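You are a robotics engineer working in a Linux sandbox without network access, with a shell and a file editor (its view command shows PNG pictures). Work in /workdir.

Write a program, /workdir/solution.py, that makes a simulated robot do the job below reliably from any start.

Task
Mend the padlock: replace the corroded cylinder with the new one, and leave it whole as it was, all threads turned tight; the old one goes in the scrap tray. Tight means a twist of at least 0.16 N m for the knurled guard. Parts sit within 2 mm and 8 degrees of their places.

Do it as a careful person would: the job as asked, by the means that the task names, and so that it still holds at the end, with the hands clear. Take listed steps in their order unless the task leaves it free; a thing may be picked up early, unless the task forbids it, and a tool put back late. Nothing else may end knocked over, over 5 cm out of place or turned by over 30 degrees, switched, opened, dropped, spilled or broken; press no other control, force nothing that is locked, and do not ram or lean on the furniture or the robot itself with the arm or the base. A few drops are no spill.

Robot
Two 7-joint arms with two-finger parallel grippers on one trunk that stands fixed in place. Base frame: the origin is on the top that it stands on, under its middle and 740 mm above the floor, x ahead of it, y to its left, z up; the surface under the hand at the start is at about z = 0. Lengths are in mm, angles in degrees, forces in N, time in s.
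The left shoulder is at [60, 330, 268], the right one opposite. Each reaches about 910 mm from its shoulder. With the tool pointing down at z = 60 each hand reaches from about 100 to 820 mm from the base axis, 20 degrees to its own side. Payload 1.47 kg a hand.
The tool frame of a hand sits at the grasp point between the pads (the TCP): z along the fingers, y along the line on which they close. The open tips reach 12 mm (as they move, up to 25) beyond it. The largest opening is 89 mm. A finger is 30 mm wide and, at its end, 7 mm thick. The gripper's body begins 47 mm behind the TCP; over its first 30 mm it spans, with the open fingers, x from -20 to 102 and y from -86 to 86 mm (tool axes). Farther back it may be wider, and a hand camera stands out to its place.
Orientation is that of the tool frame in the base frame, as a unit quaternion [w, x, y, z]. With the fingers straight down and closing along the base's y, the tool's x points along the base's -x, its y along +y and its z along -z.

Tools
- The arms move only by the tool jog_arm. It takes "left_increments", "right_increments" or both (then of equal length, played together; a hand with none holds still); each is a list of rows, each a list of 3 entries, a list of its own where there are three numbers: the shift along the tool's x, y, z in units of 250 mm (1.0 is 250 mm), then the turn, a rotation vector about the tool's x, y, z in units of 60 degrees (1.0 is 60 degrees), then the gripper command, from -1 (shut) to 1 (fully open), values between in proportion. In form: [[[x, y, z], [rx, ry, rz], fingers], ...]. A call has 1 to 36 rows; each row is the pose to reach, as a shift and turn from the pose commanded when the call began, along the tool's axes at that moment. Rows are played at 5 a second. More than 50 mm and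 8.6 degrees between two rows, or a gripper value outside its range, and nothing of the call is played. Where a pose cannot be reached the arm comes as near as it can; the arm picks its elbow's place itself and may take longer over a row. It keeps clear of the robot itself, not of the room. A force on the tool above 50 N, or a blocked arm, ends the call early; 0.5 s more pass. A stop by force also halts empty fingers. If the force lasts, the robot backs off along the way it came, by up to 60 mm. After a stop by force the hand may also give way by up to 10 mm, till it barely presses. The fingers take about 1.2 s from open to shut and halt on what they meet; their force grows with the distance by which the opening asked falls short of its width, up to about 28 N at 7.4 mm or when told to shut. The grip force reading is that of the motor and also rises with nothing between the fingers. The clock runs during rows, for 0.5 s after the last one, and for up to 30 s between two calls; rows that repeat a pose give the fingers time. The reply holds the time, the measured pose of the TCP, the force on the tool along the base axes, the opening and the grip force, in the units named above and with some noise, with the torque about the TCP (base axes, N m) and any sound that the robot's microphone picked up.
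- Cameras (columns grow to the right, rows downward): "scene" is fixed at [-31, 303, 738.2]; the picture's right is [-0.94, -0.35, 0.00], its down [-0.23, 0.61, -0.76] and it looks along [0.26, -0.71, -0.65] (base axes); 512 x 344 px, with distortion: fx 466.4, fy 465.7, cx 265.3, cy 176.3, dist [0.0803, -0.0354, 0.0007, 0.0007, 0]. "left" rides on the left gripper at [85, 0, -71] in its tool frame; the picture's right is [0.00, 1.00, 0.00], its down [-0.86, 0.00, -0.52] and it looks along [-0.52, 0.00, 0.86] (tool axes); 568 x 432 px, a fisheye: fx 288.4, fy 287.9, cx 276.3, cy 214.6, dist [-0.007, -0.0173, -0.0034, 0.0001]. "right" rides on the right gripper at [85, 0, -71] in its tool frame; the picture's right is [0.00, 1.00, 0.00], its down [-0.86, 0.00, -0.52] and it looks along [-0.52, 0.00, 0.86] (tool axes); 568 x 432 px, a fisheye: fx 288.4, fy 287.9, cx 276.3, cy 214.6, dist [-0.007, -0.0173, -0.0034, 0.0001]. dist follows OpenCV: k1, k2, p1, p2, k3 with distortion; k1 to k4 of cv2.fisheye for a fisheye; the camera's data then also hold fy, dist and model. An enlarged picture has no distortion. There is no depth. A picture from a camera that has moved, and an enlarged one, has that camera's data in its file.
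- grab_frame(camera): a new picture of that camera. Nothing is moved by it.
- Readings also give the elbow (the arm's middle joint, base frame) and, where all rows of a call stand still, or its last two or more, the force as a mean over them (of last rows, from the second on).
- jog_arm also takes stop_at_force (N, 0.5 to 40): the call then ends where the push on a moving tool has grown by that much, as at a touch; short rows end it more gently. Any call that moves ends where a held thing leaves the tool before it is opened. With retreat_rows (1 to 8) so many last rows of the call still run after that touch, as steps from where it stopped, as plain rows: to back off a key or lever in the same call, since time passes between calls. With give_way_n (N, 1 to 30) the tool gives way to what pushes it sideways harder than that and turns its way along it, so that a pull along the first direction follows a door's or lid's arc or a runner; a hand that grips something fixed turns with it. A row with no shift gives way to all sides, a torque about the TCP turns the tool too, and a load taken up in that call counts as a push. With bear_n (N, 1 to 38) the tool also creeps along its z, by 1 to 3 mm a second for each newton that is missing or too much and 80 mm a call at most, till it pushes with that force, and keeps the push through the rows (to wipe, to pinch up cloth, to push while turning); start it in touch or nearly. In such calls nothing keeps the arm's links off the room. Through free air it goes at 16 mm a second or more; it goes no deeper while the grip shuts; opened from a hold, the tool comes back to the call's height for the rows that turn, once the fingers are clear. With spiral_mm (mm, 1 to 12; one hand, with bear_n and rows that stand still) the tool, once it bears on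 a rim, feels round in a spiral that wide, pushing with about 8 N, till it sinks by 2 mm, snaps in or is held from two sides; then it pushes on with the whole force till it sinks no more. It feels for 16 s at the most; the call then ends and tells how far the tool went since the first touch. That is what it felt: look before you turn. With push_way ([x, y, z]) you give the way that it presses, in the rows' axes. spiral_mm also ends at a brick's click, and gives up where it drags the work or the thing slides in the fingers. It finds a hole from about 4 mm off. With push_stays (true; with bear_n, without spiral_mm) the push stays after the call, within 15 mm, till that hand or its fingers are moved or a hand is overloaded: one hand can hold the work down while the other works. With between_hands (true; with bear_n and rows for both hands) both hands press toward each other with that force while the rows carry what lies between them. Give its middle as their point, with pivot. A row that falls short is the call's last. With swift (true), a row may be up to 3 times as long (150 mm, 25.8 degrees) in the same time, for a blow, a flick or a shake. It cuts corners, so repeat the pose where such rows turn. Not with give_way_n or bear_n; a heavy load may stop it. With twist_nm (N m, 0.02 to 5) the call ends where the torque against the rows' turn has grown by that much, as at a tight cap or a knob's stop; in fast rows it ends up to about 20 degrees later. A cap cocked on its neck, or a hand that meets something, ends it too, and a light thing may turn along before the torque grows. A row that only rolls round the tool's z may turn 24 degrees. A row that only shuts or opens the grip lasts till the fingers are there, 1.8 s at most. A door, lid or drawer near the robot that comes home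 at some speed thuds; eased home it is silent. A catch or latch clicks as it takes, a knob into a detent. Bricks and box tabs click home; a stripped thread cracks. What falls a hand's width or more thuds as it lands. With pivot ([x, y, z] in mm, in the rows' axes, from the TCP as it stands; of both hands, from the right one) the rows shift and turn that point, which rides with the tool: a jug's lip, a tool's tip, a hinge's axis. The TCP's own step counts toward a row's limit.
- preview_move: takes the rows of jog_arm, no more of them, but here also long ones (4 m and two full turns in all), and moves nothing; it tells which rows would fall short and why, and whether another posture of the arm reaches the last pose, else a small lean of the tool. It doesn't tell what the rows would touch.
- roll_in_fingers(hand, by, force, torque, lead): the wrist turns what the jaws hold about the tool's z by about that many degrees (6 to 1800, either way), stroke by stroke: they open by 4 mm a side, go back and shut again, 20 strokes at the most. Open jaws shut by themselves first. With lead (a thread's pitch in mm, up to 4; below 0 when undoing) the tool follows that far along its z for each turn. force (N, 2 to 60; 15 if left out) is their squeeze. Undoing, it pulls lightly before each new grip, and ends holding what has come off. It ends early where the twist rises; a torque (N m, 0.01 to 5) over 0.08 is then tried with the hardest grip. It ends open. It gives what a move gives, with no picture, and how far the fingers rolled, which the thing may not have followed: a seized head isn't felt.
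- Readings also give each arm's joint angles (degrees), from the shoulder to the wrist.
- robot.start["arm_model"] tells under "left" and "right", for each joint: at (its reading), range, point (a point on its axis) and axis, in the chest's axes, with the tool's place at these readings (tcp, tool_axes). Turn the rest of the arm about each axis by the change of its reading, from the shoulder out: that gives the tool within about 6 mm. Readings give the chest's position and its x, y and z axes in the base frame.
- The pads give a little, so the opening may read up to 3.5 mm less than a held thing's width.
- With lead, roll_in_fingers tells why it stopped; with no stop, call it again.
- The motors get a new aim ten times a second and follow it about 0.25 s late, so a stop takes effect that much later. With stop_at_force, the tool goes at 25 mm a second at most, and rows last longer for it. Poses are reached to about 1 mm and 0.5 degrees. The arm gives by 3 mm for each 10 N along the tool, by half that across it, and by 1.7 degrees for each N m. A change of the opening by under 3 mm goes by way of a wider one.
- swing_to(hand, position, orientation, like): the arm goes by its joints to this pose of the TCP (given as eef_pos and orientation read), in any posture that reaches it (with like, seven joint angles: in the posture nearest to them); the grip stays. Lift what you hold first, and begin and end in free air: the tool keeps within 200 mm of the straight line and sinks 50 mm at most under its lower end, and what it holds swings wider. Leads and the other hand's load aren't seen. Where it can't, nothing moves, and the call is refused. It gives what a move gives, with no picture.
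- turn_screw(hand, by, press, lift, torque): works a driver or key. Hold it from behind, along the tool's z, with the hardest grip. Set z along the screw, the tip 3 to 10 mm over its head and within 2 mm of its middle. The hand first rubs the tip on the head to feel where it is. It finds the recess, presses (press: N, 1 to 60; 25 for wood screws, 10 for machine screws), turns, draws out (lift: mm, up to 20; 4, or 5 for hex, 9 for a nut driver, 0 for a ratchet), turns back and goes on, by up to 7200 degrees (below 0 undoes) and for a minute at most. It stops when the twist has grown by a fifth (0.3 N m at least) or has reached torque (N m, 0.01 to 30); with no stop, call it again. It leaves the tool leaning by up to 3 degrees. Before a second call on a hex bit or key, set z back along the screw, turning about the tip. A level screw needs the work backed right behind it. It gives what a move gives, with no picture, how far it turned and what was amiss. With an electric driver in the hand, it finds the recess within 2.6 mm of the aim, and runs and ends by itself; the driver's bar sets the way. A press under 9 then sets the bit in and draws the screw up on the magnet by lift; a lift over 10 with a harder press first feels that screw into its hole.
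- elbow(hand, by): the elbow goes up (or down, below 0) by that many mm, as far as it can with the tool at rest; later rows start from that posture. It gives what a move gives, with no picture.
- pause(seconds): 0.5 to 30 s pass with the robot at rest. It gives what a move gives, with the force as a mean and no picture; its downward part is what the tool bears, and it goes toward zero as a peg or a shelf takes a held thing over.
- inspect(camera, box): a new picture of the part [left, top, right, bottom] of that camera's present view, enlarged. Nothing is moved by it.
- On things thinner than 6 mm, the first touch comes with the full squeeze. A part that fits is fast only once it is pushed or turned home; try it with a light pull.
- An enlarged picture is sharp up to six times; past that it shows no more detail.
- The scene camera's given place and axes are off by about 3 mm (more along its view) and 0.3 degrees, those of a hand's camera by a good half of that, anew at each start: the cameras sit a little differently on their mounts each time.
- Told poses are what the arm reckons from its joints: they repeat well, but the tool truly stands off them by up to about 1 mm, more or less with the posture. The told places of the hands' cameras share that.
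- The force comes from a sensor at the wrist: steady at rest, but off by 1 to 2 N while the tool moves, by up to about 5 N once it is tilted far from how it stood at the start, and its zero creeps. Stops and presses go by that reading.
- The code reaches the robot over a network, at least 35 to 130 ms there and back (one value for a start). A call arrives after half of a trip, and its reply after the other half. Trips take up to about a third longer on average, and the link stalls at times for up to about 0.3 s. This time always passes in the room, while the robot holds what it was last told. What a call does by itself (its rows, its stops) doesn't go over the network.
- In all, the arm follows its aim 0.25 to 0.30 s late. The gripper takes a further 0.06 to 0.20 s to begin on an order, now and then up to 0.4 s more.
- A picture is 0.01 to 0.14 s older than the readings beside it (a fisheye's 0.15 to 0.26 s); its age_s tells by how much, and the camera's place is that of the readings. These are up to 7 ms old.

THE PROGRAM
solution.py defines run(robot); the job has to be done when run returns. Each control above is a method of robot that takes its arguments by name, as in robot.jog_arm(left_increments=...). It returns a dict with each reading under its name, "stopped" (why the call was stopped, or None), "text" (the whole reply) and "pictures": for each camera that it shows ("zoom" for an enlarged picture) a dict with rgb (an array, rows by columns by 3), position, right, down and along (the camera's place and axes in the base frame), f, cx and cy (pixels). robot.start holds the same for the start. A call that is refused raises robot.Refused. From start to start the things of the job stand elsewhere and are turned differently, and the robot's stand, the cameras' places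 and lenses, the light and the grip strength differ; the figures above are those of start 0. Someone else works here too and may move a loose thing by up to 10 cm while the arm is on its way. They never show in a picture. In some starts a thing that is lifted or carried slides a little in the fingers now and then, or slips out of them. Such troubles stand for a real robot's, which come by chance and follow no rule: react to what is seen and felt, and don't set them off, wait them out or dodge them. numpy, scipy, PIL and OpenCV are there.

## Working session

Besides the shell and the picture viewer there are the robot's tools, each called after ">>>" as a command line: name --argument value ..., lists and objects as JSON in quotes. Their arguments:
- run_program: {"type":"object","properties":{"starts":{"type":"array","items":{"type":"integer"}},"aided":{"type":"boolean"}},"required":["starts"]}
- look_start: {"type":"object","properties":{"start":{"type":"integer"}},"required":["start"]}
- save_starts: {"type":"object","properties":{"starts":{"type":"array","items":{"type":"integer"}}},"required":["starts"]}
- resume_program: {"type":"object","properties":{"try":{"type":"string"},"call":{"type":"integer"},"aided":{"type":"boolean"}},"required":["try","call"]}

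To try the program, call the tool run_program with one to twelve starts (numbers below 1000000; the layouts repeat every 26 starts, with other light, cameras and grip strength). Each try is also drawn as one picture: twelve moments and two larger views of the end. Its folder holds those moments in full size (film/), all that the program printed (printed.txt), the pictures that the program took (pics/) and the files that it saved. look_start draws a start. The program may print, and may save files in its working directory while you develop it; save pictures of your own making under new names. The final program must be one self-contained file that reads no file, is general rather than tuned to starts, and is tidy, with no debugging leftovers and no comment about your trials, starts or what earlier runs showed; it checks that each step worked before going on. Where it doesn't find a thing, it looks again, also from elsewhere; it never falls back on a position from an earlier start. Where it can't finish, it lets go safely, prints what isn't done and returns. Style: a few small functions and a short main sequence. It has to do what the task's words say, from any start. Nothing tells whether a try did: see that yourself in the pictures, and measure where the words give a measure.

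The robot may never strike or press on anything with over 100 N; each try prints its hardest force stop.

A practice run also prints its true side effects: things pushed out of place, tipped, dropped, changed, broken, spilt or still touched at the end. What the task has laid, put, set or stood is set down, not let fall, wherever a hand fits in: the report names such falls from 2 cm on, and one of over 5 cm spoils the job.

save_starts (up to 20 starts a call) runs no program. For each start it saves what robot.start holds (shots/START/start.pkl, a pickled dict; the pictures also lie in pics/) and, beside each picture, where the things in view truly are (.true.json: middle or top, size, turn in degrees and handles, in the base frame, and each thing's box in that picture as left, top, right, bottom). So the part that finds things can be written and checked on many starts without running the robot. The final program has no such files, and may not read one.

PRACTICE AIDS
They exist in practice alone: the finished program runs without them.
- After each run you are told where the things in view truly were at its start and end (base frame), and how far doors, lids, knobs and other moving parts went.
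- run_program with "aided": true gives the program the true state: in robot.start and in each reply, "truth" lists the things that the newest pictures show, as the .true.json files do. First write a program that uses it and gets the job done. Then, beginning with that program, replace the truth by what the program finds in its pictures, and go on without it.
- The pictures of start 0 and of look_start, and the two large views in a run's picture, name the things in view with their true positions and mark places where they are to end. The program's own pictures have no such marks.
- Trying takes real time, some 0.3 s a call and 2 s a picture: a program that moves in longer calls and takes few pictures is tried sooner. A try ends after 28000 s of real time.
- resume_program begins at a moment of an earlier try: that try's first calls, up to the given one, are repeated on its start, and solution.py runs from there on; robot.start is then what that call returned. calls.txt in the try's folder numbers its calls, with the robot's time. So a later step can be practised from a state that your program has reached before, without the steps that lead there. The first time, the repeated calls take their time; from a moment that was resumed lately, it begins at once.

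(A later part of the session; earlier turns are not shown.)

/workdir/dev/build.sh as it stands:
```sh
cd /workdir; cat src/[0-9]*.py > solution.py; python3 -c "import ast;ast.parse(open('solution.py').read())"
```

```bash
cd /workdir && cat src/7_padlock.py src/8_main.py
```

```text
# ---------------------------------------------------------------- work on the padlock

STROKE = 80.0
LEAD = PITCH * STROKE / 360
GIVE = 0.06


def see_seated(job, part):
    """Hover over the padlock and measure the part on it; None if it is not there."""
    job.arm.fingers(part.width + 20)
    for roll in (0, 25, -25):
        travel(job, job.seat(part) @ up(45) @ about("z", roll) @ plain_grip(part))
        found = look_for(job, part, [up(rise) @ job.seat(part) for rise in (0, 3, 6)], 3, SEATED)
        if found.share > SEEN and found.at[2, 2] > 0:
            return pose(found.at[:3, 3], (0, 0, heading(job.body[:3, 0])))
    return None


def see_body(job):
    """Measure the padlock's top, past the held part and what is mounted."""
    view = job.arm.zoom(job.body[:3, 3], 42)
    view.screens += [(job.seat(part), [[part.shape.low, part.shape.high]]) for part in job.mounted]
    found = measure(view, BODY, [job.body], grid(2, 0.5), [1, 1, 0.3, 0.15, 0.15, 1.5])
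    log(job.arm, "body", found.at, found.share, found.dots)  # DEV
    if found.share > SEEN:
        job.body = pose((*found.at[:2, 3], BODY_TOP), (0, 0, heading(found.at[:3, 0])))


def stroke(arm, ends, rises, opening, **options):
    """Grip the guard at one end and turn it to the other, at these heights over its seat. Each
    end gives way to the sideways push that it meets. Tells whether the turn was free."""
    arm.go(up(rises[0]) @ ends[0])
    force, twist = arm.force, arm.twist
    arm.fingers(opening)
    ends[0][:2, 3] += GIVE * (arm.force - force)[:2]
    first = arm.force - force  # DEV
    free = arm.go(up(rises[1]) @ ends[1], **options)
    if free:
        ends[1][:2, 3] += GIVE * (arm.force - force)[:2]
    log(arm, "stroke", rises[1], arm.at, first, arm.force - force, arm.twist - twist, arm.width, free)  # DEV
    return free and arm.twist - twist < 0.08


def comes_free(arm, unloaded):
    """Whether what the fingers hold follows a light pull."""
    before = arm.at
    for _ in range(10):
        arm.jog([up(0.8) @ arm.at] * 3)
        log(arm, "pull", arm.at[2, 3] - before[2, 3], arm.force[2] - unloaded)  # DEV
        if unloaded - arm.force[2] > 2:
            break
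        if (arm.at - before)[2, 3] > 2.2:
            return True
    arm.go(before)
    return False


def unscrew(job, at):
    """Undo the guard stroke by stroke, and end holding it."""
    arm, seat = job.arm, up((job.seat(GUARD) - at)[2, 3]) @ at
    ends = job.stroke_ends = [seat @ about("z", side * STROKE / 2) @ plain_grip(GUARD)
                              for side in (-1, 1)]
    rise, unloaded = max(0, (at - seat)[2, 3] - 1), arm.force[2]
    arm.go(up(45) @ ends[0])
    if not arm.go(up(rise) @ ends[0], 5, stop_at_force=8):
        raise Again("the fingers met something on the way to the knurled guard")
    for _ in range(30):
        stroke(arm, ends, (rise, rise + LEAD), 0)
        rise = min(rise + LEAD, 6.5)
        if rise > 4.5 and comes_free(arm, unloaded):
            arm.part, arm.hold = GUARD, inv(plain_grip(GUARD))
            return
        arm.fingers(GUARD.width + 8)
        unloaded = arm.force[2]
    raise Again("the knurled guard does not come off its thread")


def draw_off(arm):
    """Lift the held part straight off the padlock."""
    part, clear = arm.part, up(34) @ arm.at
    if not any(arm.go(clear, 3, stop_at_force=8) for _ in range(4)):
        arm.release()
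        raise Again(f"the {part.name} does not come off")
    arm.go(up(20) @ arm.at)
    check_hold(arm)


def take_off(job, part):
    """Take the part off the padlock, or else find it on the table; tells whether it is held."""
    at = see_seated(job, part) if part in job.mounted else None
    if at is None:
        find(job, part)
    else:
        if part is GUARD:
            unscrew(job, at)
        else:
            grasp(job.arm, part, at, at @ plain_grip(part))
        draw_off(job.arm)
    job.mounted = [other for other in job.mounted if other is not part]
    job.map_obstacles()
    return at is not None


def mount(job, entry, entered):
    """Lower the held part onto the padlock and let go; it first meets the padlock at entry mm
    over its seat, and is on once it is under entered."""
    arm, part = job.arm, job.arm.part
    for _ in range(3):
        travel(job, up(entry + 45) @ job.seat(part) @ inv(arm.hold))
        see_body(job)
        for gap in (18, 3):
            if not (check_hold(arm) and holds_plainly(arm)):
                raise Again(f"the {part.name} has shifted in the fingers")
            goal = job.seat(part) @ inv(arm.hold)
            arm.go(up(entry + gap) @ goal, 5, stop_at_force=4)
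        arm.settle(up(entry + 3) @ goal)
        for _ in range(3):
            arm.touch((arm.at - goal)[2, 3] + 3)
            log(arm, "mount", part.name, (arm.at - goal)[:3, 3], arm.force)  # DEV
            if (arm.at - goal)[2, 3] > entered:
                arm.jog([arm.at] * 3, bear_n=5, spiral_mm=3)
                log(arm, "spiral", part.name, (arm.at - goal)[:3, 3], arm.force)  # DEV
            if (arm.at - goal)[2, 3] < entered:
                job.mounted.append(part)
                arm.release(10)
                job.map_obstacles()
                return
        arm.go(up(entry + 45) @ goal)
    raise Again(f"the {part.name} does not go on")


def press_home(job, part):
    """Press on the mounted part with the shut fingertips; gives how high it then stands."""
    arm = job.arm
    top = job.seat(part) @ downward((0, 0, part.shape.high[2] + tip_reach(0)), 90)
    arm.go(up(45) @ arm.at)
    arm.fingers(0)
    travel(job, up(32) @ top)
    arm.touch(36, 6)
    height = (arm.at - top)[2, 3]
    log(arm, "pressed", part.name, height, arm.force)  # DEV
    arm.go(up(20) @ arm.at)
    return height


def lower_over_guard(job, tool):
    job.arm.fingers(GUARD.width + 10)
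    if not job.arm.go(tool, 5, stop_at_force=8):
        raise Again("the fingers met something on the way to the knurled guard")


def screw_on(job, rise):
    """Run the guard down its thread with a light grip, stroke by stroke, till it resists."""
    arm, ends = job.arm, job.stroke_ends[::-1]
    lower_over_guard(job, up(rise) @ ends[0])
    for _ in range(30):
        rises = rise, max(rise - LEAD, 0)
        free, rise = stroke(arm, ends, rises, GUARD.width - 4, twist_nm=0.08), rises[1]
        arm.fingers(GUARD.width + 8)
        if not free:
            break


def tighten(job):
    """Turn the guard with the hardest grip, a degree at a time; gives the twist that it took."""
    arm, twists = job.arm, [0, 0]
    lower_over_guard(job, job.stroke_ends[1] @ about("z", 10))
    unloaded = arm.twist
    arm.fingers(0)
    while len(twists) < 55 and np.mean(twists[-3:]) < TIGHT + 0.09:
        arm.jog([arm.at @ about("z", 1.0)] * 3)
        twists.append(arm.twist - unloaded)
    log(arm, "tighten", arm.at, arm.force, (100 * np.array(twists)).round().astype(int))  # DEV
    arm.fingers(GUARD.width + 8)
    arm.go(up(45) @ arm.at)
    return np.mean(twists[-3:])


# ---------------------------------------------------------------- the steps

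def get_ready(job):
    """Put the left hand out of the way, and measure the right hand's camera."""
    arm, robot = job.arm, job.arm.robot
    swing(robot, "left", downward((330, 150, 420), 180))
    arm.note(swing(robot, "right", from_polar(200, 0, 330), like=[0, -56, 0, 142, 0, 90, 0]))
    arm.fingers(OPEN)
    for bearing in (0, -30, 30):
        travel(job, from_polar(200, bearing, 330))
        if arm.calibrate():
            return


def find_padlock(job):
    """The padlock is where the views agree on yellow at the height of the cover's top."""
    height = BODY_TOP + COVER.seat
    for bearings in SURVEYS:
        survey(job, bearings)
        mask = np.all([colours(view, height + 17)["yellow"] for view in job.bench.views], axis=0)
        for patch in patches(mask & ~job.bench.beyond)[:3]:
            spot = CELLS[patch].mean(0) + [0, 0, height]
            travel(job, downward(spot + [0, 0, 90], 0))
            guesses = [pose(spot, (0, 0, yaw)) for yaw in range(-180, 0, 5)]
            found = look_for(job, COVER, guesses, 26)
            if found.share > SEEN and found.at[2, 2] > 0:
                job.body = pose((*found.at[:2, 3], BODY_TOP), (0, 0, heading(found.at[:3, 0])))
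                job.bench = Bench(job.bench.views, job.body)
                job.map_obstacles()
                return
    raise Again("the padlock was not found")


def lay_aside(job, part):
    """Take the cover or the guard off and stand it on the table."""
    survey(job)
    if job.arm.part or take_off(job, part):
        stand_aside(job)


def in_tray(tray, at):
    return (abs(moved(inv(tray), at[:3, 3])) < [52, 40, 15]).all()


def tray_options(job, tray):
    """Tool poses that rest the held cylinder on the tray's floor, each with its cost."""
    hold = job.arm.hold
    _, put = min(put_downs(OLD, hold), key=lambda option: abs(polar(option[1])[4]))
    for x, y, roll, lean in product((0, -22, 22), (0, -12, 12), (0, -45, 45), (0, 15, 30)):
        spot = moved(tray, (x, y, 0))
        at = pose(spot, (0, 0, heading(spot - SHOULDER) + roll)) @ about("y", lean) @ put @ hold
        tool = up(TRAY_FLOOR) @ resting(OLD, at) @ inv(hold)
        yield strain(job, tool, OLD.width + 14) + lean / 2 + norm([x, y]) / 10, tool


def scrap(job):
    """Bring the corroded cylinder from wherever it is into the scrap tray."""
    arm, tray = job.arm, find(job, TRAY)
    if not (arm.part or take_off(job, OLD)):
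        if in_tray(tray, job.places[OLD]):
            return
        pick_up(job, OLD, job.places[OLD])
    job.map_obstacles(within(tray, 136, 111))
    job.bench.obstacles = np.vstack([job.bench.obstacles, moved(tray, TRAY.shape.top[0][::3])])
    tool = approach(job, tray_options(job, tray), 50)
    see(job, TRAY, [tray], 4)
    job.places[OLD] = tool @ arm.hold
    set_down(arm, tool)
    guesses = [up(TRAY_FLOOR) @ at for at in stances(OLD, job.places[OLD][:3, 3])]
    if not in_tray(see(job, TRAY, [tray]), see(job, OLD, guesses, 10)):
        raise Again("the corroded cylinder is not in the tray")


def put_on(job, part, entry, entered):
    """Fit the part to the padlock and check that it sits; if not, it comes off for a new try."""
    if part not in job.mounted:
        fetch(job, part)
        mount(job, entry, entered)
        if part is GUARD:
            screw_on(job, 5.5)
    for _ in range(3):
        height = press_home(job, part)
        if abs(height) < 1.6 and see_seated(job, part) is not None:
            return
        if part is GUARD and 0 < height < 7:
            screw_on(job, height)
    take_off(job, part)
    raise Again(f"the {part.name} did not sit in its place")


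def make_tight(job):
    travel(job, up(45) @ job.stroke_ends[1])
    if tighten(job) < TIGHT + 0.025:
        raise Again("the knurled guard is not tight yet")


def retreat(job):
    """Set down what is still held, and take the hand away."""
    if job.arm.part:
        survey(job)
        stand_aside(job)
    travel(job, from_polar(200, 0, 330))


def insist(job, step, *arguments):
    """Do a step; where it does not work out, get clear and go at it again. Tells if it is done."""
    arm = job.arm
    for attempt in range(8):
        try:
            if attempt and not arm.part:
                arm.fingers(max(arm.opening, arm.width + 14))
            if attempt and arm.at[2, 3] < 260:
                arm.go(up(40) @ arm.at)
            step(job, *arguments)
            return True
        except (Again, arm.robot.Refused) as trouble:
            print(f"Trouble: {trouble}.")
            log(arm, "TROUBLE", trouble)  # DEV
    return False


STEPS = (("get the arms ready", get_ready),
         ("find the padlock", find_padlock),
         ("take the cover off", lay_aside, COVER),
         ("unscrew the guard", lay_aside, GUARD),
         ("put the corroded cylinder in the scrap tray", scrap),
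         ("put the new cylinder in", put_on, NEW, 22, 10),
         ("screw the guard on", put_on, GUARD, 8, 7.2),
         ("tighten the guard", make_tight),
         ("put the cover on", put_on, COVER, 31, 3))


def run(robot):
    job, steps = Job(robot), list(STEPS)
    while steps and insist(job, *steps[0][1:]):
        steps.pop(0)
    insist(job, retreat)
    print("Not done: " + "; ".join(step[0] for step in steps) if steps else "The padlock is mended.")
```

```bash
cd /workdir && ls; ls dev runs; cat dev/s2.py; cat dev/scratch.sh
```

```text
dev
pics
runs
shots
solution.py
src
start0
dev:
a.png
build.sh
cal.pkl
cal.py
fing.py
fing2.py
lay.py
lib.py
m_left0.png
m_left1.png
m_left2.png
m_right0.png
m_right1.png
m_right2.png
m_scene0.png
m_scene1.png
m_scene2.png
mkset.py
mont.py
ortho.py
ov.py
reg.py
rows.pkl
s1.py
s2.py
s3.py
scratch.sh
set.pkl
t1.py
t10.py
t11.py
t12.py
t13.py
t14.py
t15.py
t16.py
t17.py
t2.py
t3.py
t4.py
t5.py
t6.py
t7.py
t8.py
t9.py
tab.py
v16
v17
z.py

runs:
002_start1
004_start0
005_start6
006_start6
007_start6
008_start6
009_start6
010_start11
010_start19
010_start7
010_start8
011_start6
012_start6
012_start8
013_start6
014_start11
014_start3
014_start6
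014_start8
015_start3
016_start11
016_start3
016_start6
016_start8
017_start11
018_start11
018_start19
018_start8
018_start9
019_start11
020_start1
020_start10
020_start11
020_start13
020_start14
020_start15
020_start16
020_start17
020_start2
020_start24
020_start4
020_start7
021_start15
022_start11
def run(robot):
    job, steps = Job(robot), list(STEPS[5:])
    job.arm.fingers(OPEN)
    job.arm.go(up(100) @ job.arm.at)
    get_ready(job)
    job.body, job.mounted = pose((197.8, -360, 100), (0, 0, -90)), []
    job.stroke_ends = [job.seat(GUARD) @ about("z", side * STROKE / 2) @ plain_grip(GUARD) for side in (-1, 1)]
    steps = steps[:1]
    while steps and insist(job, *steps[0][1:]):
        steps.pop(0)
    insist(job, retreat)
    print("Not done: " + "; ".join(step[0] for step in steps) if steps else "done")
# usage: sh dev/scratch.sh file  -> solution.py = library + file
cd /workdir; cat src/[0-9]*.py $1 > solution.py
```

```bash
cd /workdir && sh dev/build.sh && mkdir -p dev/v19 && cp src/*.py dev/v19/ && tail -5 solution.py
```

```text
    job, steps = Job(robot), list(STEPS)
    while steps and insist(job, *steps[0][1:]):
        steps.pop(0)
    insist(job, retreat)
    print("Not done: " + "; ".join(step[0] for step in steps) if steps else "The padlock is mended.")
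```

>>> run_program --starts '[5,12,18,20,21,22,23,25,41,26,29,32]'

```text
start 5: the program ran to its end; ended at 709 s after 475 calls; force stops 0; side effects: none; picture: runs/023_start5/film.png
truly, at the start (base frame, mm): new cylinder middle [181.0, -126.0, 17.0], turned 67.0 degrees; knurled guard middle [198.0, -360.0, 112.0], turned -90.0 degrees; weather cover middle [198.0, -360.0, 109.0], turned -90.0 degrees; scrap top [246.0, -528.0, 4.0], turned -89.0 degrees; leaflet middle [447.0, 200.0, 133.0], turned -90.0 degrees; knurled nut middle [253.0, 5.0, 5.0], turned -90.0 degrees; scrap tray middle [246.0, -528.0, 15.0], turned -89.0 degrees; steel collar middle [248.0, 85.0, 4.0], turned -90.0 degrees
truly, at the end (base frame, mm): new cylinder middle [198.0, -360.0, 103.0], turned -90.0 degrees; knurled guard middle [198.0, -360.0, 112.0], turned -102.0 degrees; weather cover middle [198.0, -360.0, 109.0], turned -90.0 degrees; corroded cylinder middle [248.0, -529.0, 21.0], turned -92.0 degrees; scrap top [246.0, -528.0, 4.0], turned -89.0 degrees; padlock body middle [198.0, -360.0, 58.0], turned -90.0 degrees; leaflet middle [427.0, -403.0, 133.0], turned -94.0 degrees; leaflet middle [447.0, 200.0, 133.0], turned -90.0 degrees; scrap tray middle [246.0, -528.0, 15.0], turned -89.0 degrees; steel collar middle [248.0, 85.0, 4.0], turned -90.0 degrees; knurled nut middle [253.0, 5.0, 5.0], turned -90.0 degrees; dial lock body middle [248.0, 377.0, 58.0], turned -90.0 degrees
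The padlock is mended.

start 12: the program ran to its end; ended at 659 s after 454 calls; force stops 0; side effects: none; picture: runs/023_start12/film.png
truly, at the start (base frame, mm): new cylinder middle [295.0, -245.0, 17.0], turned -149.0 degrees; knurled guard middle [198.0, -360.0, 112.0], turned -90.0 degrees; weather cover middle [198.0, -360.0, 109.0], turned -90.0 degrees; corroded cylinder middle [198.0, -360.0, 103.0], turned -90.0 degrees; scrap top [211.0, -535.0, 4.0], turned -126.0 degrees; leaflet middle [448.0, -305.0, 133.0], turned -98.0 degrees; knurled nut middle [253.0, 5.0, 5.0], turned -90.0 degrees; leaflet middle [447.0, 200.0, 133.0], turned -90.0 degrees; steel collar middle [248.0, 85.0, 4.0], turned -90.0 degrees; number dial middle [158.0, 20.0, 4.0], turned 10.0 degrees; number dial middle [158.0, 95.0, 4.0], turned 175.0 degrees; padlock body middle [198.0, -360.0, 58.0], turned -90.0 degrees; number dial middle [83.0, 10.0, 4.0], turned 80.0 degrees
truly, at the end (base frame, mm): new cylinder middle [198.0, -360.0, 103.0], turned -93.0 degrees; knurled guard middle [198.0, -360.0, 112.0], turned -49.0 degrees; weather cover middle [198.0, -360.0, 109.0], turned -90.0 degrees; corroded cylinder middle [212.0, -536.0, 21.0], turned -143.0 degrees; scrap top [211.0, -535.0, 4.0], turned -126.0 degrees; padlock body middle [198.0, -360.0, 58.0], turned -91.0 degrees; leaflet middle [448.0, -305.0, 133.0], turned -98.0 degrees; leaflet middle [447.0, 200.0, 133.0], turned -90.0 degrees; scrap tray middle [211.0, -535.0, 15.0], turned -126.0 degrees; steel collar middle [248.0, 85.0, 4.0], turned -90.0 degrees; knurled nut middle [253.0, 5.0, 5.0], turned -90.0 degrees; dial lock body middle [248.0, 377.0, 58.0], turned -90.0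 degrees
The padlock is mended.

start 18: the program ran to its end; ended at 788 s after 527 calls; force stops 0; side effects: none; picture: runs/023_start18/film.png
truly, at the start (base frame, mm): new cylinder middle [237.0, -248.0, 17.0], turned -129.0 degrees; knurled guard middle [198.0, -360.0, 112.0], turned -90.0 degrees; weather cover middle [198.0, -360.0, 109.0], turned -90.0 degrees; corroded cylinder middle [198.0, -360.0, 103.0], turned -90.0 degrees; scrap top [80.0, -490.0, 4.0], turned -65.0 degrees; leaflet middle [425.0, -266.0, 133.0], turned -99.0 degrees; knurled nut middle [253.0, 5.0, 5.0], turned -90.0 degrees; leaflet middle [447.0, 200.0, 133.0], turned -90.0 degrees; steel collar middle [248.0, 85.0, 4.0], turned -90.0 degrees; number dial middle [158.0, 20.0, 4.0], turned 10.0 degrees; padlock body middle [198.0, -360.0, 58.0], turned -90.0 degrees
truly, at the end (base frame, mm): new cylinder middle [198.0, -360.0, 103.0], turned -92.0 degrees; knurled guard middle [198.0, -360.0, 112.0], turned -101.0 degrees; weather cover middle [198.0, -360.0, 109.0], turned -90.0 degrees; corroded cylinder middle [79.0, -492.0, 21.0], turned -173.0 degrees; scrap top [80.0, -490.0, 4.0], turned -65.0 degrees; padlock body middle [198.0, -360.0, 58.0], turned -91.0 degrees; leaflet middle [425.0, -266.0, 133.0], turned -99.0 degrees; leaflet middle [447.0, 200.0, 133.0], turned -90.0 degrees; scrap tray middle [80.0, -490.0, 15.0], turned -65.0 degrees; steel collar middle [248.0, 85.0, 4.0], turned -90.0 degrees; knurled nut middle [253.0, 5.0, 5.0], turned -90.0 degrees; dial lock body middle [248.0, 377.0, 58.0], turned -90.0 degrees
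Trouble: the place for the corroded cylinder is not as it was seen.
The padlock is mended.

start 20: the program ran to its end; ended at 780 s after 546 calls; force stops 0; side effects: none; picture: runs/023_start20/film.png
truly, at the start (base frame, mm): new cylinder middle [145.0, -212.0, 17.0], turned -15.0 degrees; knurled guard middle [198.0, -310.0, 112.0], turned -90.0 degrees; weather cover middle [198.0, -310.0, 109.0], turned -90.0 degrees; corroded cylinder middle [198.0, -310.0, 103.0], turned -90.0 degrees; scrap top [190.0, -490.0, 4.0], turned -130.0 degrees; knurled nut middle [253.0, 55.0, 5.0], turned -90.0 degrees; steel collar middle [248.0, 135.0, 4.0], turned -90.0 degrees; number dial middle [158.0, 70.0, 4.0], turned 10.0 degrees; padlock body middle [198.0, -310.0, 58.0], turned -90.0 degrees; leaflet middle [447.0, 250.0, 133.0], turned -90.0 degrees; scrap tray middle [190.0, -490.0, 15.0], turned -130.0 degrees
truly, at the end (base frame, mm): new cylinder middle [198.0, -310.0, 103.0], turned -91.0 degrees; knurled guard middle [198.0, -310.0, 112.0], turned -47.0 degrees; weather cover middle [198.0, -310.0, 109.0], turned 89.0 degrees; corroded cylinder middle [191.0, -491.0, 21.0], turned -140.0 degrees; scrap top [190.0, -490.0, 4.0], turned -130.0 degrees; padlock body middle [198.0, -310.0, 58.0], turned -91.0 degrees; leaflet middle [477.0, -355.0, 133.0], turned -81.0 degrees; scrap tray middle [190.0, -490.0, 15.0], turned -130.0 degrees; leaflet middle [447.0, 250.0, 133.0], turned -90.0 degrees; steel collar middle [248.0, 135.0, 4.0], turned -90.0 degrees; knurled nut middle [253.0, 55.0, 5.0], turned -90.0 degrees
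The padlock is mended.

start 21: the program ran to its end; ended at 675 s after 469 calls; force stops 0; side effects: none; picture: runs/023_start21/film.png
truly, at the start (base frame, mm): new cylinder middle [254.0, -408.0, 17.0], turned -113.0 degrees; knurled guard middle [198.0, -310.0, 112.0], turned -90.0 degrees; weather cover middle [198.0, -310.0, 109.0], turned -90.0 degrees; corroded cylinder middle [198.0, -310.0, 103.0], turned -90.0 degrees; scrap top [164.0, -484.0, 4.0], turned -116.0 degrees; leaflet middle [433.0, -255.0, 133.0], turned -88.0 degrees; leaflet middle [447.0, 250.0, 133.0], turned -90.0 degrees; knurled nut middle [253.0, 55.0, 5.0], turned -90.0 degrees; scrap tray middle [164.0, -484.0, 15.0], turned -116.0 degrees; steel collar middle [248.0, 135.0, 4.0], turned -90.0 degrees
truly, at the end (base frame, mm): new cylinder middle [198.0, -310.0, 103.0], turned -90.0 degrees; knurled guard middle [198.0, -310.0, 112.0], turned -103.0 degrees; weather cover middle [198.0, -310.0, 109.0], turned -90.0 degrees; corroded cylinder middle [165.0, -485.0, 21.0], turned -145.0 degrees; scrap top [164.0, -484.0, 4.0], turned -116.0 degrees; padlock body middle [198.0, -310.0, 58.0], turned -90.0 degrees; leaflet middle [433.0, -255.0, 133.0], turned -88.0 degrees; scrap tray middle [164.0, -484.0, 15.0], turned -116.0 degrees; leaflet middle [447.0, 250.0, 133.0], turned -90.0 degrees; steel collar middle [248.0, 135.0, 4.0], turned -90.0 degrees; knurled nut middle [253.0, 55.0, 5.0], turned -90.0 degrees; number dial middle [158.0, 145.0, 4.0], turned 175.0 degrees
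The padlock is mended.

start 22: the program ran to its end; ended at 699 s after 464 calls; force stops 0; side effects: none; picture: runs/023_start22/film.png
truly, at the start (base frame, mm): new cylinder middle [312.0, -322.0, 17.0], turned 61.0 degrees; knurled guard middle [198.0, -360.0, 112.0], turned -90.0 degrees; weather cover middle [198.0, -360.0, 109.0], turned -90.0 degrees; corroded cylinder middle [198.0, -360.0, 103.0], turned -90.0 degrees; scrap top [112.0, -477.0, 4.0], turned -122.0 degrees; leaflet middle [447.0, 200.0, 133.0], turned -90.0 degrees; knurled nut middle [253.0, 5.0, 5.0], turned -90.0 degrees; steel collar middle [248.0, 85.0, 4.0], turned -90.0 degrees; number dial middle [158.0, 20.0, 4.0], turned 10.0 degrees; leaflet middle [478.0, -381.0, 133.0], turned -82.0 degrees; number dial middle [158.0, 95.0, 4.0], turned 175.0 degrees
truly, at the end (base frame, mm): new cylinder middle [198.0, -360.0, 103.0], turned -91.0 degrees; knurled guard middle [198.0, -360.0, 112.0], turned -45.0 degrees; weather cover middle [198.0, -360.0, 109.0], turned -91.0 degrees; corroded cylinder middle [111.0, -478.0, 21.0], turned 158.0 degrees; scrap top [112.0, -477.0, 4.0], turned -122.0 degrees; padlock body middle [198.0, -360.0, 58.0], turned -91.0 degrees; leaflet middle [478.0, -381.0, 133.0], turned -82.0 degrees; leaflet middle [447.0, 200.0, 133.0], turned -90.0 degrees; scrap tray middle [112.0, -477.0, 15.0], turned -122.0 degrees; steel collar middle [248.0, 85.0, 4.0], turned -90.0 degrees; knurled nut middle [253.0, 5.0, 5.0], turned -90.0 degrees; dial lock body middle [248.0, 377.0, 58.0], turned -90.0 degrees
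The padlock is mended.

start 23: the program ran to its end; ended at 755 s after 511 calls; force stops 0; side effects: none; picture: runs/023_start23/film.png
truly, at the start (base frame, mm): new cylinder middle [277.0, -224.0, 17.0], turned 112.0 degrees; knurled guard middle [198.0, -360.0, 112.0], turned -90.0 degrees; weather cover middle [198.0, -360.0, 109.0], turned -90.0 degrees; corroded cylinder middle [198.0, -360.0, 103.0], turned -90.0 degrees; scrap top [126.0, -542.0, 4.0], turned -97.0 degrees; leaflet middle [447.0, 200.0, 133.0], turned -90.0 degrees; scrap tray middle [126.0, -542.0, 15.0], turned -97.0 degrees; knurled nut middle [253.0, 5.0, 5.0], turned -90.0 degrees; steel collar middle [248.0, 85.0, 4.0], turned -90.0 degrees
truly, at the end (base frame, mm): new cylinder middle [198.0, -360.0, 103.0], turned -91.0 degrees; knurled guard middle [198.0, -360.0, 112.0], turned -54.0 degrees; weather cover middle [198.0, -360.0, 109.0], turned -91.0 degrees; corroded cylinder middle [127.0, -543.0, 21.0], turned -117.0 degrees; scrap top [126.0, -542.0, 4.0], turned -97.0 degrees; padlock body middle [198.0, -360.0, 58.0], turned -91.0 degrees; leaflet middle [481.0, -388.0, 133.0], turned -86.0 degrees; leaflet middle [447.0, 200.0, 133.0], turned -90.0 degrees; scrap tray middle [126.0, -542.0, 15.0], turned -97.0 degrees; steel collar middle [248.0, 85.0, 4.0], turned -90.0 degrees; knurled nut middle [253.0, 5.0, 5.0], turned -90.0 degrees; dial lock body middle [248.0, 377.0, 58.0], turned -90.0 degrees
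The padlock is mended.

start 25: the program ran to its end; ended at 731 s after 515 calls; force stops 0; side effects: none; picture: runs/023_start25/film.png
truly, at the start (base frame, mm): new cylinder middle [196.0, -261.0, 17.0], turned 51.0 degrees; knurled guard middle [198.0, -360.0, 112.0], turned -90.0 degrees; weather cover middle [198.0, -360.0, 109.0], turned -90.0 degrees; corroded cylinder middle [198.0, -360.0, 103.0], turned -90.0 degrees; scrap top [222.0, -537.0, 4.0], turned -97.0 degrees; scrap tray middle [222.0, -537.0, 15.0], turned -97.0 degrees; knurled nut middle [253.0, 5.0, 5.0], turned -90.0 degrees; leaflet middle [447.0, 200.0, 133.0], turned -90.0 degrees; steel collar middle [248.0, 85.0, 4.0], turned -90.0 degrees; number dial middle [158.0, 20.0, 4.0], turned 10.0 degrees
truly, at the end (base frame, mm): new cylinder middle [198.0, -360.0, 103.0], turned -90.0 degrees; knurled guard middle [198.0, -360.0, 112.0], turned -48.0 degrees; weather cover middle [198.0, -360.0, 109.0], turned -90.0 degrees; corroded cylinder middle [223.0, -538.0, 21.0], turned -141.0 degrees; scrap top [222.0, -537.0, 4.0], turned -97.0 degrees; padlock body middle [198.0, -360.0, 58.0], turned -91.0 degrees; leaflet middle [390.0, -328.0, 133.0], turned -92.0 degrees; leaflet middle [447.0, 200.0, 133.0], turned -90.0 degrees; scrap tray middle [222.0, -537.0, 15.0], turned -97.0 degrees; steel collar middle [248.0, 85.0, 4.0], turned -90.0 degrees; knurled nut middle [253.0, 5.0, 5.0], turned -90.0 degrees; dial lock body middle [248.0, 377.0, 58.0], turned -90.0 degrees
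The padlock is mended.

start 41: the program ran to its end; ended at 743 s after 498 calls; force stops 0; side effects: none; picture: runs/023_start41/film.png
truly, at the start (base frame, mm): new cylinder middle [145.0, -204.0, 17.0], turned 101.0 degrees; knurled guard middle [198.0, -360.0, 112.0], turned -90.0 degrees; weather cover middle [198.0, -360.0, 109.0], turned -90.0 degrees; corroded cylinder middle [198.0, -360.0, 103.0], turned -90.0 degrees; scrap top [199.0, -533.0, 4.0], turned -57.0 degrees; knurled nut middle [253.0, 5.0, 5.0], turned -90.0 degrees; leaflet middle [447.0, 200.0, 133.0], turned -90.0 degrees; steel collar middle [248.0, 85.0, 4.0], turned -90.0 degrees; number dial middle [158.0, 20.0, 4.0], turned 10.0 degrees
truly, at the end (base frame, mm): new cylinder middle [198.0, -360.0, 103.0], turned -91.0 degrees; knurled guard middle [198.0, -360.0, 112.0], turned -49.0 degrees; weather cover middle [198.0, -360.0, 109.0], turned -91.0 degrees; corroded cylinder middle [198.0, -534.0, 21.0], turned -145.0 degrees; scrap top [199.0, -533.0, 4.0], turned -57.0 degrees; padlock body middle [198.0, -360.0, 58.0], turned -91.0 degrees; leaflet middle [417.0, -359.0, 133.0], turned -87.0 degrees; leaflet middle [447.0, 200.0, 133.0], turned -90.0 degrees; scrap tray middle [199.0, -533.0, 15.0], turned -57.0 degrees; steel collar middle [248.0, 85.0, 4.0], turned -90.0 degrees; knurled nut middle [253.0, 5.0, 5.0], turned -90.0 degrees; dial lock body middle [248.0, 377.0, 58.0], turned -90.0 degrees
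The padlock is mended.

start 26: the program ran to its end; ended at 757 s after 509 calls; force stops 0; side effects: none; picture: runs/023_start26/film.png
truly, at the start (base frame, mm): new cylinder middle [110.0, -165.0, 17.0], turned -114.0 degrees; knurled guard middle [198.0, -260.0, 112.0], turned -90.0 degrees; weather cover middle [198.0, -260.0, 109.0], turned -90.0 degrees; corroded cylinder middle [198.0, -260.0, 103.0], turned -90.0 degrees; scrap top [285.0, -407.0, 4.0], turned -94.0 degrees; leaflet middle [467.0, -247.0, 133.0], turned -88.0 degrees; scrap tray middle [285.0, -407.0, 15.0], turned -94.0 degrees; knurled nut middle [253.0, 105.0, 5.0], turned -90.0 degrees; leaflet middle [447.0, 300.0, 133.0], turned -90.0 degrees
truly, at the end (base frame, mm): new cylinder middle [198.0, -260.0, 103.0], turned -91.0 degrees; knurled guard middle [198.0, -260.0, 112.0], turned -134.0 degrees; weather cover middle [198.0, -260.0, 109.0], turned -90.0 degrees; corroded cylinder middle [286.0, -406.0, 21.0], turned -108.0 degrees; scrap top [285.0, -407.0, 4.0], turned -94.0 degrees; padlock body middle [198.0, -260.0, 58.0], turned -91.0 degrees; leaflet middle [467.0, -247.0, 133.0], turned -88.0 degrees; scrap tray middle [285.0, -407.0, 15.0], turned -94.0 degrees; leaflet middle [447.0, 300.0, 133.0], turned -90.0 degrees; knurled nut middle [253.0, 105.0, 5.0], turned -90.0 degrees; steel collar middle [248.0, 185.0, 4.0], turned -90.0 degrees
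The padlock is mended.

start 29: the program ran to its end; ended at 711 s after 495 calls; force stops 0; side effects: none; picture: runs/023_start29/film.png
truly, at the start (base frame, mm): new cylinder middle [268.0, -243.0, 17.0], turned 19.0 degrees; knurled guard middle [198.0, -360.0, 112.0], turned -90.0 degrees; weather cover middle [198.0, -360.0, 109.0], turned -90.0 degrees; corroded cylinder middle [198.0, -360.0, 103.0], turned -90.0 degrees; scrap top [184.0, -529.0, 4.0], turned -100.0 degrees; scrap tray middle [184.0, -529.0, 15.0], turned -100.0 degrees; knurled nut middle [253.0, 5.0, 5.0], turned -90.0 degrees; leaflet middle [447.0, 200.0, 133.0], turned -90.0 degrees; steel collar middle [248.0, 85.0, 4.0], turned -90.0 degrees; number dial middle [158.0, 20.0, 4.0], turned 10.0 degrees; number dial middle [158.0, 95.0, 4.0], turned 175.0 degrees
truly, at the end (base frame, mm): new cylinder middle [198.0, -361.0, 103.0], turned -90.0 degrees; knurled guard middle [198.0, -360.0, 112.0], turned -54.0 degrees; weather cover middle [198.0, -360.0, 109.0], turned -90.0 degrees; corroded cylinder middle [184.0, -531.0, 21.0], turned 168.0 degrees; scrap top [184.0, -529.0, 4.0], turned -100.0 degrees; padlock body middle [198.0, -360.0, 58.0], turned -90.0 degrees; leaflet middle [471.0, -355.0, 133.0], turned -93.0 degrees; leaflet middle [447.0, 200.0, 133.0], turned -90.0 degrees; scrap tray middle [184.0, -529.0, 15.0], turned -100.0 degrees; steel collar middle [248.0, 85.0, 4.0], turned -90.0 degrees; knurled nut middle [253.0, 5.0, 5.0], turned -90.0 degrees; dial lock body middle [248.0, 377.0, 58.0], turned -90.0 degrees
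Trouble: the knurled guard is not where it was expected.
The padlock is mended.

start 32: the program ran to its end; ended at 913 s after 648 calls; force stops 0; side effects: none; picture: runs/023_start32/film.png
truly, at the start (base frame, mm): new cylinder middle [189.0, -211.0, 17.0], turned 160.0 degrees; weather cover middle [198.0, -360.0, 109.0], turned -90.0 degrees; scrap top [101.0, -519.0, 4.0], turned -112.0 degrees; leaflet middle [447.0, 200.0, 133.0], turned -90.0 degrees; leaflet middle [446.0, -261.0, 133.0], turned -84.0 degrees; knurled nut middle [253.0, 5.0, 5.0], turned -90.0 degrees; steel collar middle [248.0, 85.0, 4.0], turned -90.0 degrees; scrap tray middle [101.0, -519.0, 15.0], turned -112.0 degrees; number dial middle [158.0, 20.0, 4.0], turned 10.0 degrees
truly, at the end (base frame, mm): new cylinder middle [198.0, -360.0, 103.0], turned -91.0 degrees; knurled guard middle [198.0, -360.0, 112.0], turned -40.0 degrees; weather cover middle [60.0, -84.0, 17.0], turned 0.0 degrees; corroded cylinder middle [100.0, -520.0, 21.0], turned 148.0 degrees; scrap top [101.0, -519.0, 4.0], turned -112.0 degrees; padlock body middle [198.0, -360.0, 58.0], turned -91.0 degrees; leaflet middle [446.0, -261.0, 133.0], turned -84.0 degrees; leaflet middle [447.0, 200.0, 133.0], turned -90.0 degrees; scrap tray middle [101.0, -519.0, 15.0], turned -112.0 degrees; steel collar middle [248.0, 85.0, 4.0], turned -90.0 degrees; knurled nut middle [253.0, 5.0, 5.0], turned -90.0 degrees; dial lock body middle [248.0, 377.0, 58.0], turned -90.0 degrees
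Trouble: the weather cover is not where it was expected.
Trouble: the weather cover is not where it was expected.
Trouble: the weather cover is not where it was expected.
Trouble: the weather cover is not where it was expected.
Trouble: the weather cover is not where it was expected.
Trouble: the weather cover is not where it was expected.
Trouble: the weather cover is not where it was expected.
Trouble: the weather cover is not where it was expected.
Not done: put the cover on
```

```bash
cd /workdir && grep -n -i "cover\|TROUBLE" runs/023_start32/log.txt | cut -c1-200 | head -90
```

```text
2:25 see weather cover [ 197.3 -359.7  108.8][  0.1  -0.1 -90. ] 0.99 251 flipped 0.62 343
3:45 see weather cover [ 198.1 -359.9  109.6][ -0.6   0.6 -89.9] 0.95 251 flipped 0.62 343
4:52 grasp weather cover [ 198.5 -359.8  122.8][-0.2  0.2 -0.2]v 64.0 64.0 [ 0.3 -0.3  0.6] 27.8
5:57 hold weather cover [-0.8  0.2 13.6][ 0.5  0.2 90. ]v change [ 0.2 -0.5 -0.5][ 0.2 -0.  -0.2] 0.93 64.0
11:73 hold weather cover [-0.4  0.2 13.5][ 0.4  0.1 89.8]v change [0.1 0.4 0.1][-0.2  0.   0.2] 0.74 64.0
12:79 hold weather cover [-0.2  0.1 13. ][-3.  -3.4 90. ]v change [-0.1  0.3  0.5][-4.4  0.  -0.2] 0.72 64.0
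13:79 set down weather cover [ 60.  -83.7  17.7][-4.7  0.2 -0.2] True -0.92
104:692 see weather cover [ 59.6 -83.9  16.8][-0.  0. -0.] 1.0 251 flipped 0.63 343
106:699 see weather cover [ 60.2 -84.2  16.9][ 0.   0.  -0.1] 0.47 251 flipped 0.27 343
107:699 TROUBLE the weather cover is not where it was expected
109:722 see weather cover [ 59.8 -84.3  16.8][  -0.    -0.1 -180. ] 1.0 251 flipped 0.63 343
111:729 see weather cover [ 60.  -84.2  16.7][  0.1   0.  180. ] 0.47 251 flipped 0.27 343
112:729 TROUBLE the weather cover is not where it was expected
114:752 see weather cover [ 59.8 -83.6  16.7][ 0.  0. -0.] 1.0 251 flipped 0.63 343
116:759 see weather cover [ 60.  -84.2  16.7][0. 0. 0.] 0.48 251 flipped 0.29 343
117:759 TROUBLE the weather cover is not where it was expected
119:782 see weather cover [ 59.6 -84.2  16.8][-0.   0.  -0.1] 1.0 251 flipped 0.63 343
121:789 see weather cover [ 60.1 -84.3  16.9][ 0.   0.  -0.1] 0.45 251 flipped 0.26 343
122:789 TROUBLE the weather cover is not where it was expected
124:812 see weather cover [ 59.9 -84.   16.7][-0.  0. -0.] 1.0 251 flipped 0.63 343
126:819 see weather cover [ 59.9 -84.3  16.6][-0.  0. -0.] 0.5 251 flipped 0.29 343
127:819 TROUBLE the weather cover is not where it was expected
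129:842 see weather cover [ 60.2 -83.8  16.7][-0.  0. -0.] 1.0 251 flipped 0.63 343
131:848 see weather cover [ 60.2 -84.4  16.6][ 0.   0.  -0.1] 0.45 251 flipped 0.26 343
132:848 TROUBLE the weather cover is not where it was expected
134:872 see weather cover [ 59.7 -84.3  16.7][-0.  0. -0.] 1.0 251 flipped 0.63 343
136:878 see weather cover [ 60.1 -84.1  16.8][  0.   -0.1 179.2] 0.49 251 flipped 0.29 343
137:878 TROUBLE the weather cover is not where it was expected
139:901 see weather cover [ 60.  -84.2  16.7][-0.  0. -0.] 1.0 251 flipped 0.63 343
141:908 see weather cover [ 59.9 -84.2  16.7][0.  0.  0.1] 0.48 251 flipped 0.28 343
142:908 TROUBLE the weather cover is not where it was expected
```

```bash
cd /workdir && grep -n -i "cover\|TROUBLE" runs/023_start20/log.txt | cut -c1-200 | head -60; echo; grep -n -B8 -A12 "TROUBLE" runs/023_start18/log.txt | cut -c1-200; echo; grep -n -B6 -A8 "TROUBLE" runs/023_start29/log.txt | cut -c1-200
```

```text
2:26 see weather cover [ 197.8 -310.1  109.3][  0.1  -0.1 -89.9] 0.99 251 flipped 0.62 343
3:46 see weather cover [ 198.3 -310.   109.5][ -0.7   0.7 -89.9] 0.97 251 flipped 0.66 343
4:54 grasp weather cover [ 198.7 -310.3  122.9][ 0.1  0.1 -0.1]v 64.1 64.0 [0.  0.1 0.2] 27.1
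5:59 hold weather cover [-0.8 -0.1 13.1][ 0.5  0.5 90. ]v change [-0.1 -0.4  0.3][ 0.5  0.1 -0.1] 0.93 64.1
7:69 hold weather cover [-0.9 -0.2 13.2][ 0.3  0.3 90.1]v change [-0. -0. -0.][-0.3  0.  -0.2] 0.88 64.1
8:75 hold weather cover [-1.  -0.1 13.2][ 0.2  0.3 90.1]v change [ 0.1 -0.1 -0.1][ 0.  -0.1  0.1] 0.9 64.1
9:75 set down weather cover [299.8 -84.1  17.3][  0.2  -0.1 -44.2] True 0.2
104:666 see weather cover [300.2 -83.7  17. ][ -0.1  -0.1 136. ] 1.0 251 flipped 0.63 343
106:674 see weather cover [300.1 -84.   17.4][ -0.2  -0.  135.8] 1.0 235 flipped 0.61 327
107:682 grasp weather cover [300.3 -84.   36.1][ -0.2  -0.2 -44.2]v 40.0 40.06 [-0.2 -0.3 -0.2] 27.7
108:684 hold weather cover [-0.3  0.  20.7][ -0.3  -0.2 180. ]v change [ 0.1  0.  -2. ][ 0.1 -0.   0. ] 0.95 40.0
110:699 hold weather cover [-0.4 -0.  20.8][ -0.6  -0.3 180. ]v change [ 0.1 -0.  -0.1][-0.  -0.2  0. ] 0.97 40.0
111:705 hold weather cover [-0.3  0.  20.8][ -0.5  -0.2 179.9]v change [-0.1  0.1  0. ][0.1 0.1 0.1] 0.97 40.0
112:705 set down weather cover [ 204.5 -155.9   17.2][  0.1   0.2 -84.3] True 0.08
114:726 see weather cover [ 204.7 -155.1   16.8][-0.1 -0.1 95.7] 1.0 272 flipped 0.64 364
116:733 see weather cover [ 204.2 -155.7   17.2][-0.2 -0.2 95.8] 0.97 251 flipped 0.61 343
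117:741 grasp weather cover [ 204.4 -155.9   30.3][ 0.1 -0.3  6. ]v 64.1 64.0 [-0.2 -0.3 -0.2] 27.1
118:744 hold weather cover [-0.8 -0.1 13.1][ -0.1   0.  -90. ]v change [0.1 0.5 0. ][-0.2 -0.   0.1] 0.9 64.1
120:750 hold weather cover [-0.7 -0.2 13. ][ 0.1  0.1 89.9]v change [-0.1  0.1  0. ][0.  0.1 0.1] 0.91 64.1
121:753 hold weather cover [-0.7 -0.2 13. ][ 0.  -0.1 89.8]v change [-0.  0.  0.][-0.2  0.1  0.1] 0.89 64.1
122:759 mount weather cover [ 0.1 -0.1  6.9] [-0.5  0.2 -0.5]
124:762 spiral weather cover [-0.2 -0.4  0.5] [-1.3 -0.6  1.5]
125:772 pressed weather cover 0.12 [-0.4 -0.2  0.2]
126:777 see weather cover [ 198.7 -310.4  110. ][ -0.7   0.6 -90.8] 0.96 251 flipped 0.62 343

42-290 see corroded cylinder [ 197.6 -359.9  103.2][  0.1  -0.  -89.1] 0.87 108 flipped 0.88 56
43-298 grasp corroded cylinder [ 197.4 -359.7  134.9][0.  0.3 0.2]v 19.8 19.96 [-0.1  0.2 -0.6] 28.1
44-303 hold corroded cylinder [ 0.1 -0.  31.7][ 0.6  0.4 89.4]v change [ 0.  -0.3 -0. ][0.3 0.1 0.5] 0.84 19.8
45-303 option 31 9.26 [  79.7 -489.8   52.8][  0.5   0.5 -83. ]v [161.  -83.   52.8   0.    0.6] 93.69 True
46-309 see scrap tray [  80.3 -489.9   15.7][ -0.1  -0.  115.6] 0.87 445 flipped 0.05 264
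47-310 hold corroded cylinder [-0.2 -0.2 32.1][ 0.6  0.8 89.2]v change [-0.2 -0.3 -0.4][ 0.2 -0.3  0.3] 0.87 19.8
48-316 hold corroded cylinder [ 0.  -0.1 31.8][ 0.3  0.9 89.3]v change [0.  0.3 0.3][-0.1 -0.3 -0.1] 0.85 19.8
49-316 set down corroded cylinder [  79.7 -491.9   21.7][  -0.     0.3 -172.4] False 0.68
50:316 TROUBLE the place for the corroded cylinder is not as it was seen
51-331 option 6 0 [  81.6 -528.8  280. ][ -0.    0.  -83.8]v [200.  -83.8 280.    0.   -0. ] 287.15 True
52-339 see scrap tray [  80.  -489.6   14.9][ -0.1   0.  115.5] 0.95 565 flipped 0.28 323
53-339 option 31 9.12 [  79.9 -490.    52.9][  0.5   0.6 -82.9]v [161.2 -82.9  52.9   0.    0.8] 94.39 True
54-345 see scrap tray [  80.1 -490.    15.6][ -0.1  -0.  115.6] 0.86 443 flipped 0.07 264
55-346 hold corroded cylinder [ 0.  -0.2 31.8][ 0.2  0.8 88.8]v change [-0. -0.  0.][-0.1  0.   0.5] 0.87 19.8
56-352 hold corroded cylinder [ 0.  -0.1 31.8][ 0.3  1.  89.3]v change [ 0.1 -0.  -0.1][ 0.2 -0.1 -0.5] 0.83 19.8
57-352 set down corroded cylinder [  79.2 -490.9   21. ][  -1.     0.  -172.4] True -0.15
58-356 see scrap tray [  80.5 -489.6   15.3][ -0.1   0.  115.5] 0.88 487 flipped 0.17 306
59-357 see corroded cylinder [  79.2 -491.    21.2][   0.1    0.  -172.1] 0.95 153 flipped 0.97 101
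60-372 option 6 0 [ 241.9 -246.9  280. ][-0.  -0.  24.6]v [200.   24.6 280.    0.   -0. ] 287.15 True
61-375 see new cylinder [ 236.9 -247.9   16.9][  -0.     0.1 -128.7] 0.91 154 flipped 0.89 102
62-378 option 115 11.33 [ 238.9 -245.7   36.7][-2.   7.8 28.7]v [197.7  25.2  36.7   3.5   8. ] 158.61 True

64-399 option 6 0 [  41.8 -538.1  280. ][ -0.   0. -95.]v [208.9 -95.  280.    0.   -0. ] 291.11 True
65-407 see knurled guard [  36.6 -564.3   11.4][-0.1  0.1  5.5] 0.68 168 flipped 0.45 204
66-407 option 10 7.07 [  36.6 -564.3  141.4][ -0.    0.  -95.7]v [235.5 -95.7 141.4   0.   -0. ] 199.86 True
67-411 see knurled guard [  36.3 -564.5   11.6][-0.2  0.1  7.6] 0.83 168 flipped 0.56 206
68-412 option 111 0.0 [  36.3 -564.4   29.5][  -0.2   -0.2 -127.4]v [235.6 -95.8  29.5 -31.6  -0.2] 158.93 True
69-417 see knurled guard [  39.9 -559.8   16.8][65.2 75.2 75.2] 0.0 208 flipped 0.0 172
70:417 TROUBLE the knurled guard is not where it was expected
71-433 option 6 0 [  96.7 -565.8  280. ][ -0.    0.  -81.2]v [238.7 -81.2 280.    0.   -0. ] 305.85 True
72-440 see knurled guard [ 100.2 -593.1   11.1][-0.1  0.1 12.1] 0.82 168 flipped 0.41 204
73-442 option 45 1.72 [ 100.2 -593.1   29. ][  -0.1   -0.1 -122.9]v [266.1 -81.3  29.  -41.6  -0.1] 189.87 True
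74-447 see knurled guard [ 100.9 -593.7   11.8][-0.1  0.  11.5] 0.71 168 flipped 0.5 206
75-455 grasp knurled guard [ 100.4 -593.3   29.7][   0.3   -0.1 -123.4]v 33.5 33.67 [-0.4  0.1  0.6] 27.7
76-457 hold knurled guard [ 0.3  0.1 17.7][   0.6    0.  -134.6]v change [-0.2 -0.1  0.2][ 0.2 -0.7 -0.3] 0.82 33.5
77-464 body [ 197.  -359.5   99.6][  0.1  -0.  -89.4] 0.63 204
78-466 hold knurled guard [ 0.3  0.1 17.7][ 0.9  0.8 90.6]v change [-0.1 -0.1  0. ][ 1.5 -0.1 -0.2] 0.85 33.5
```

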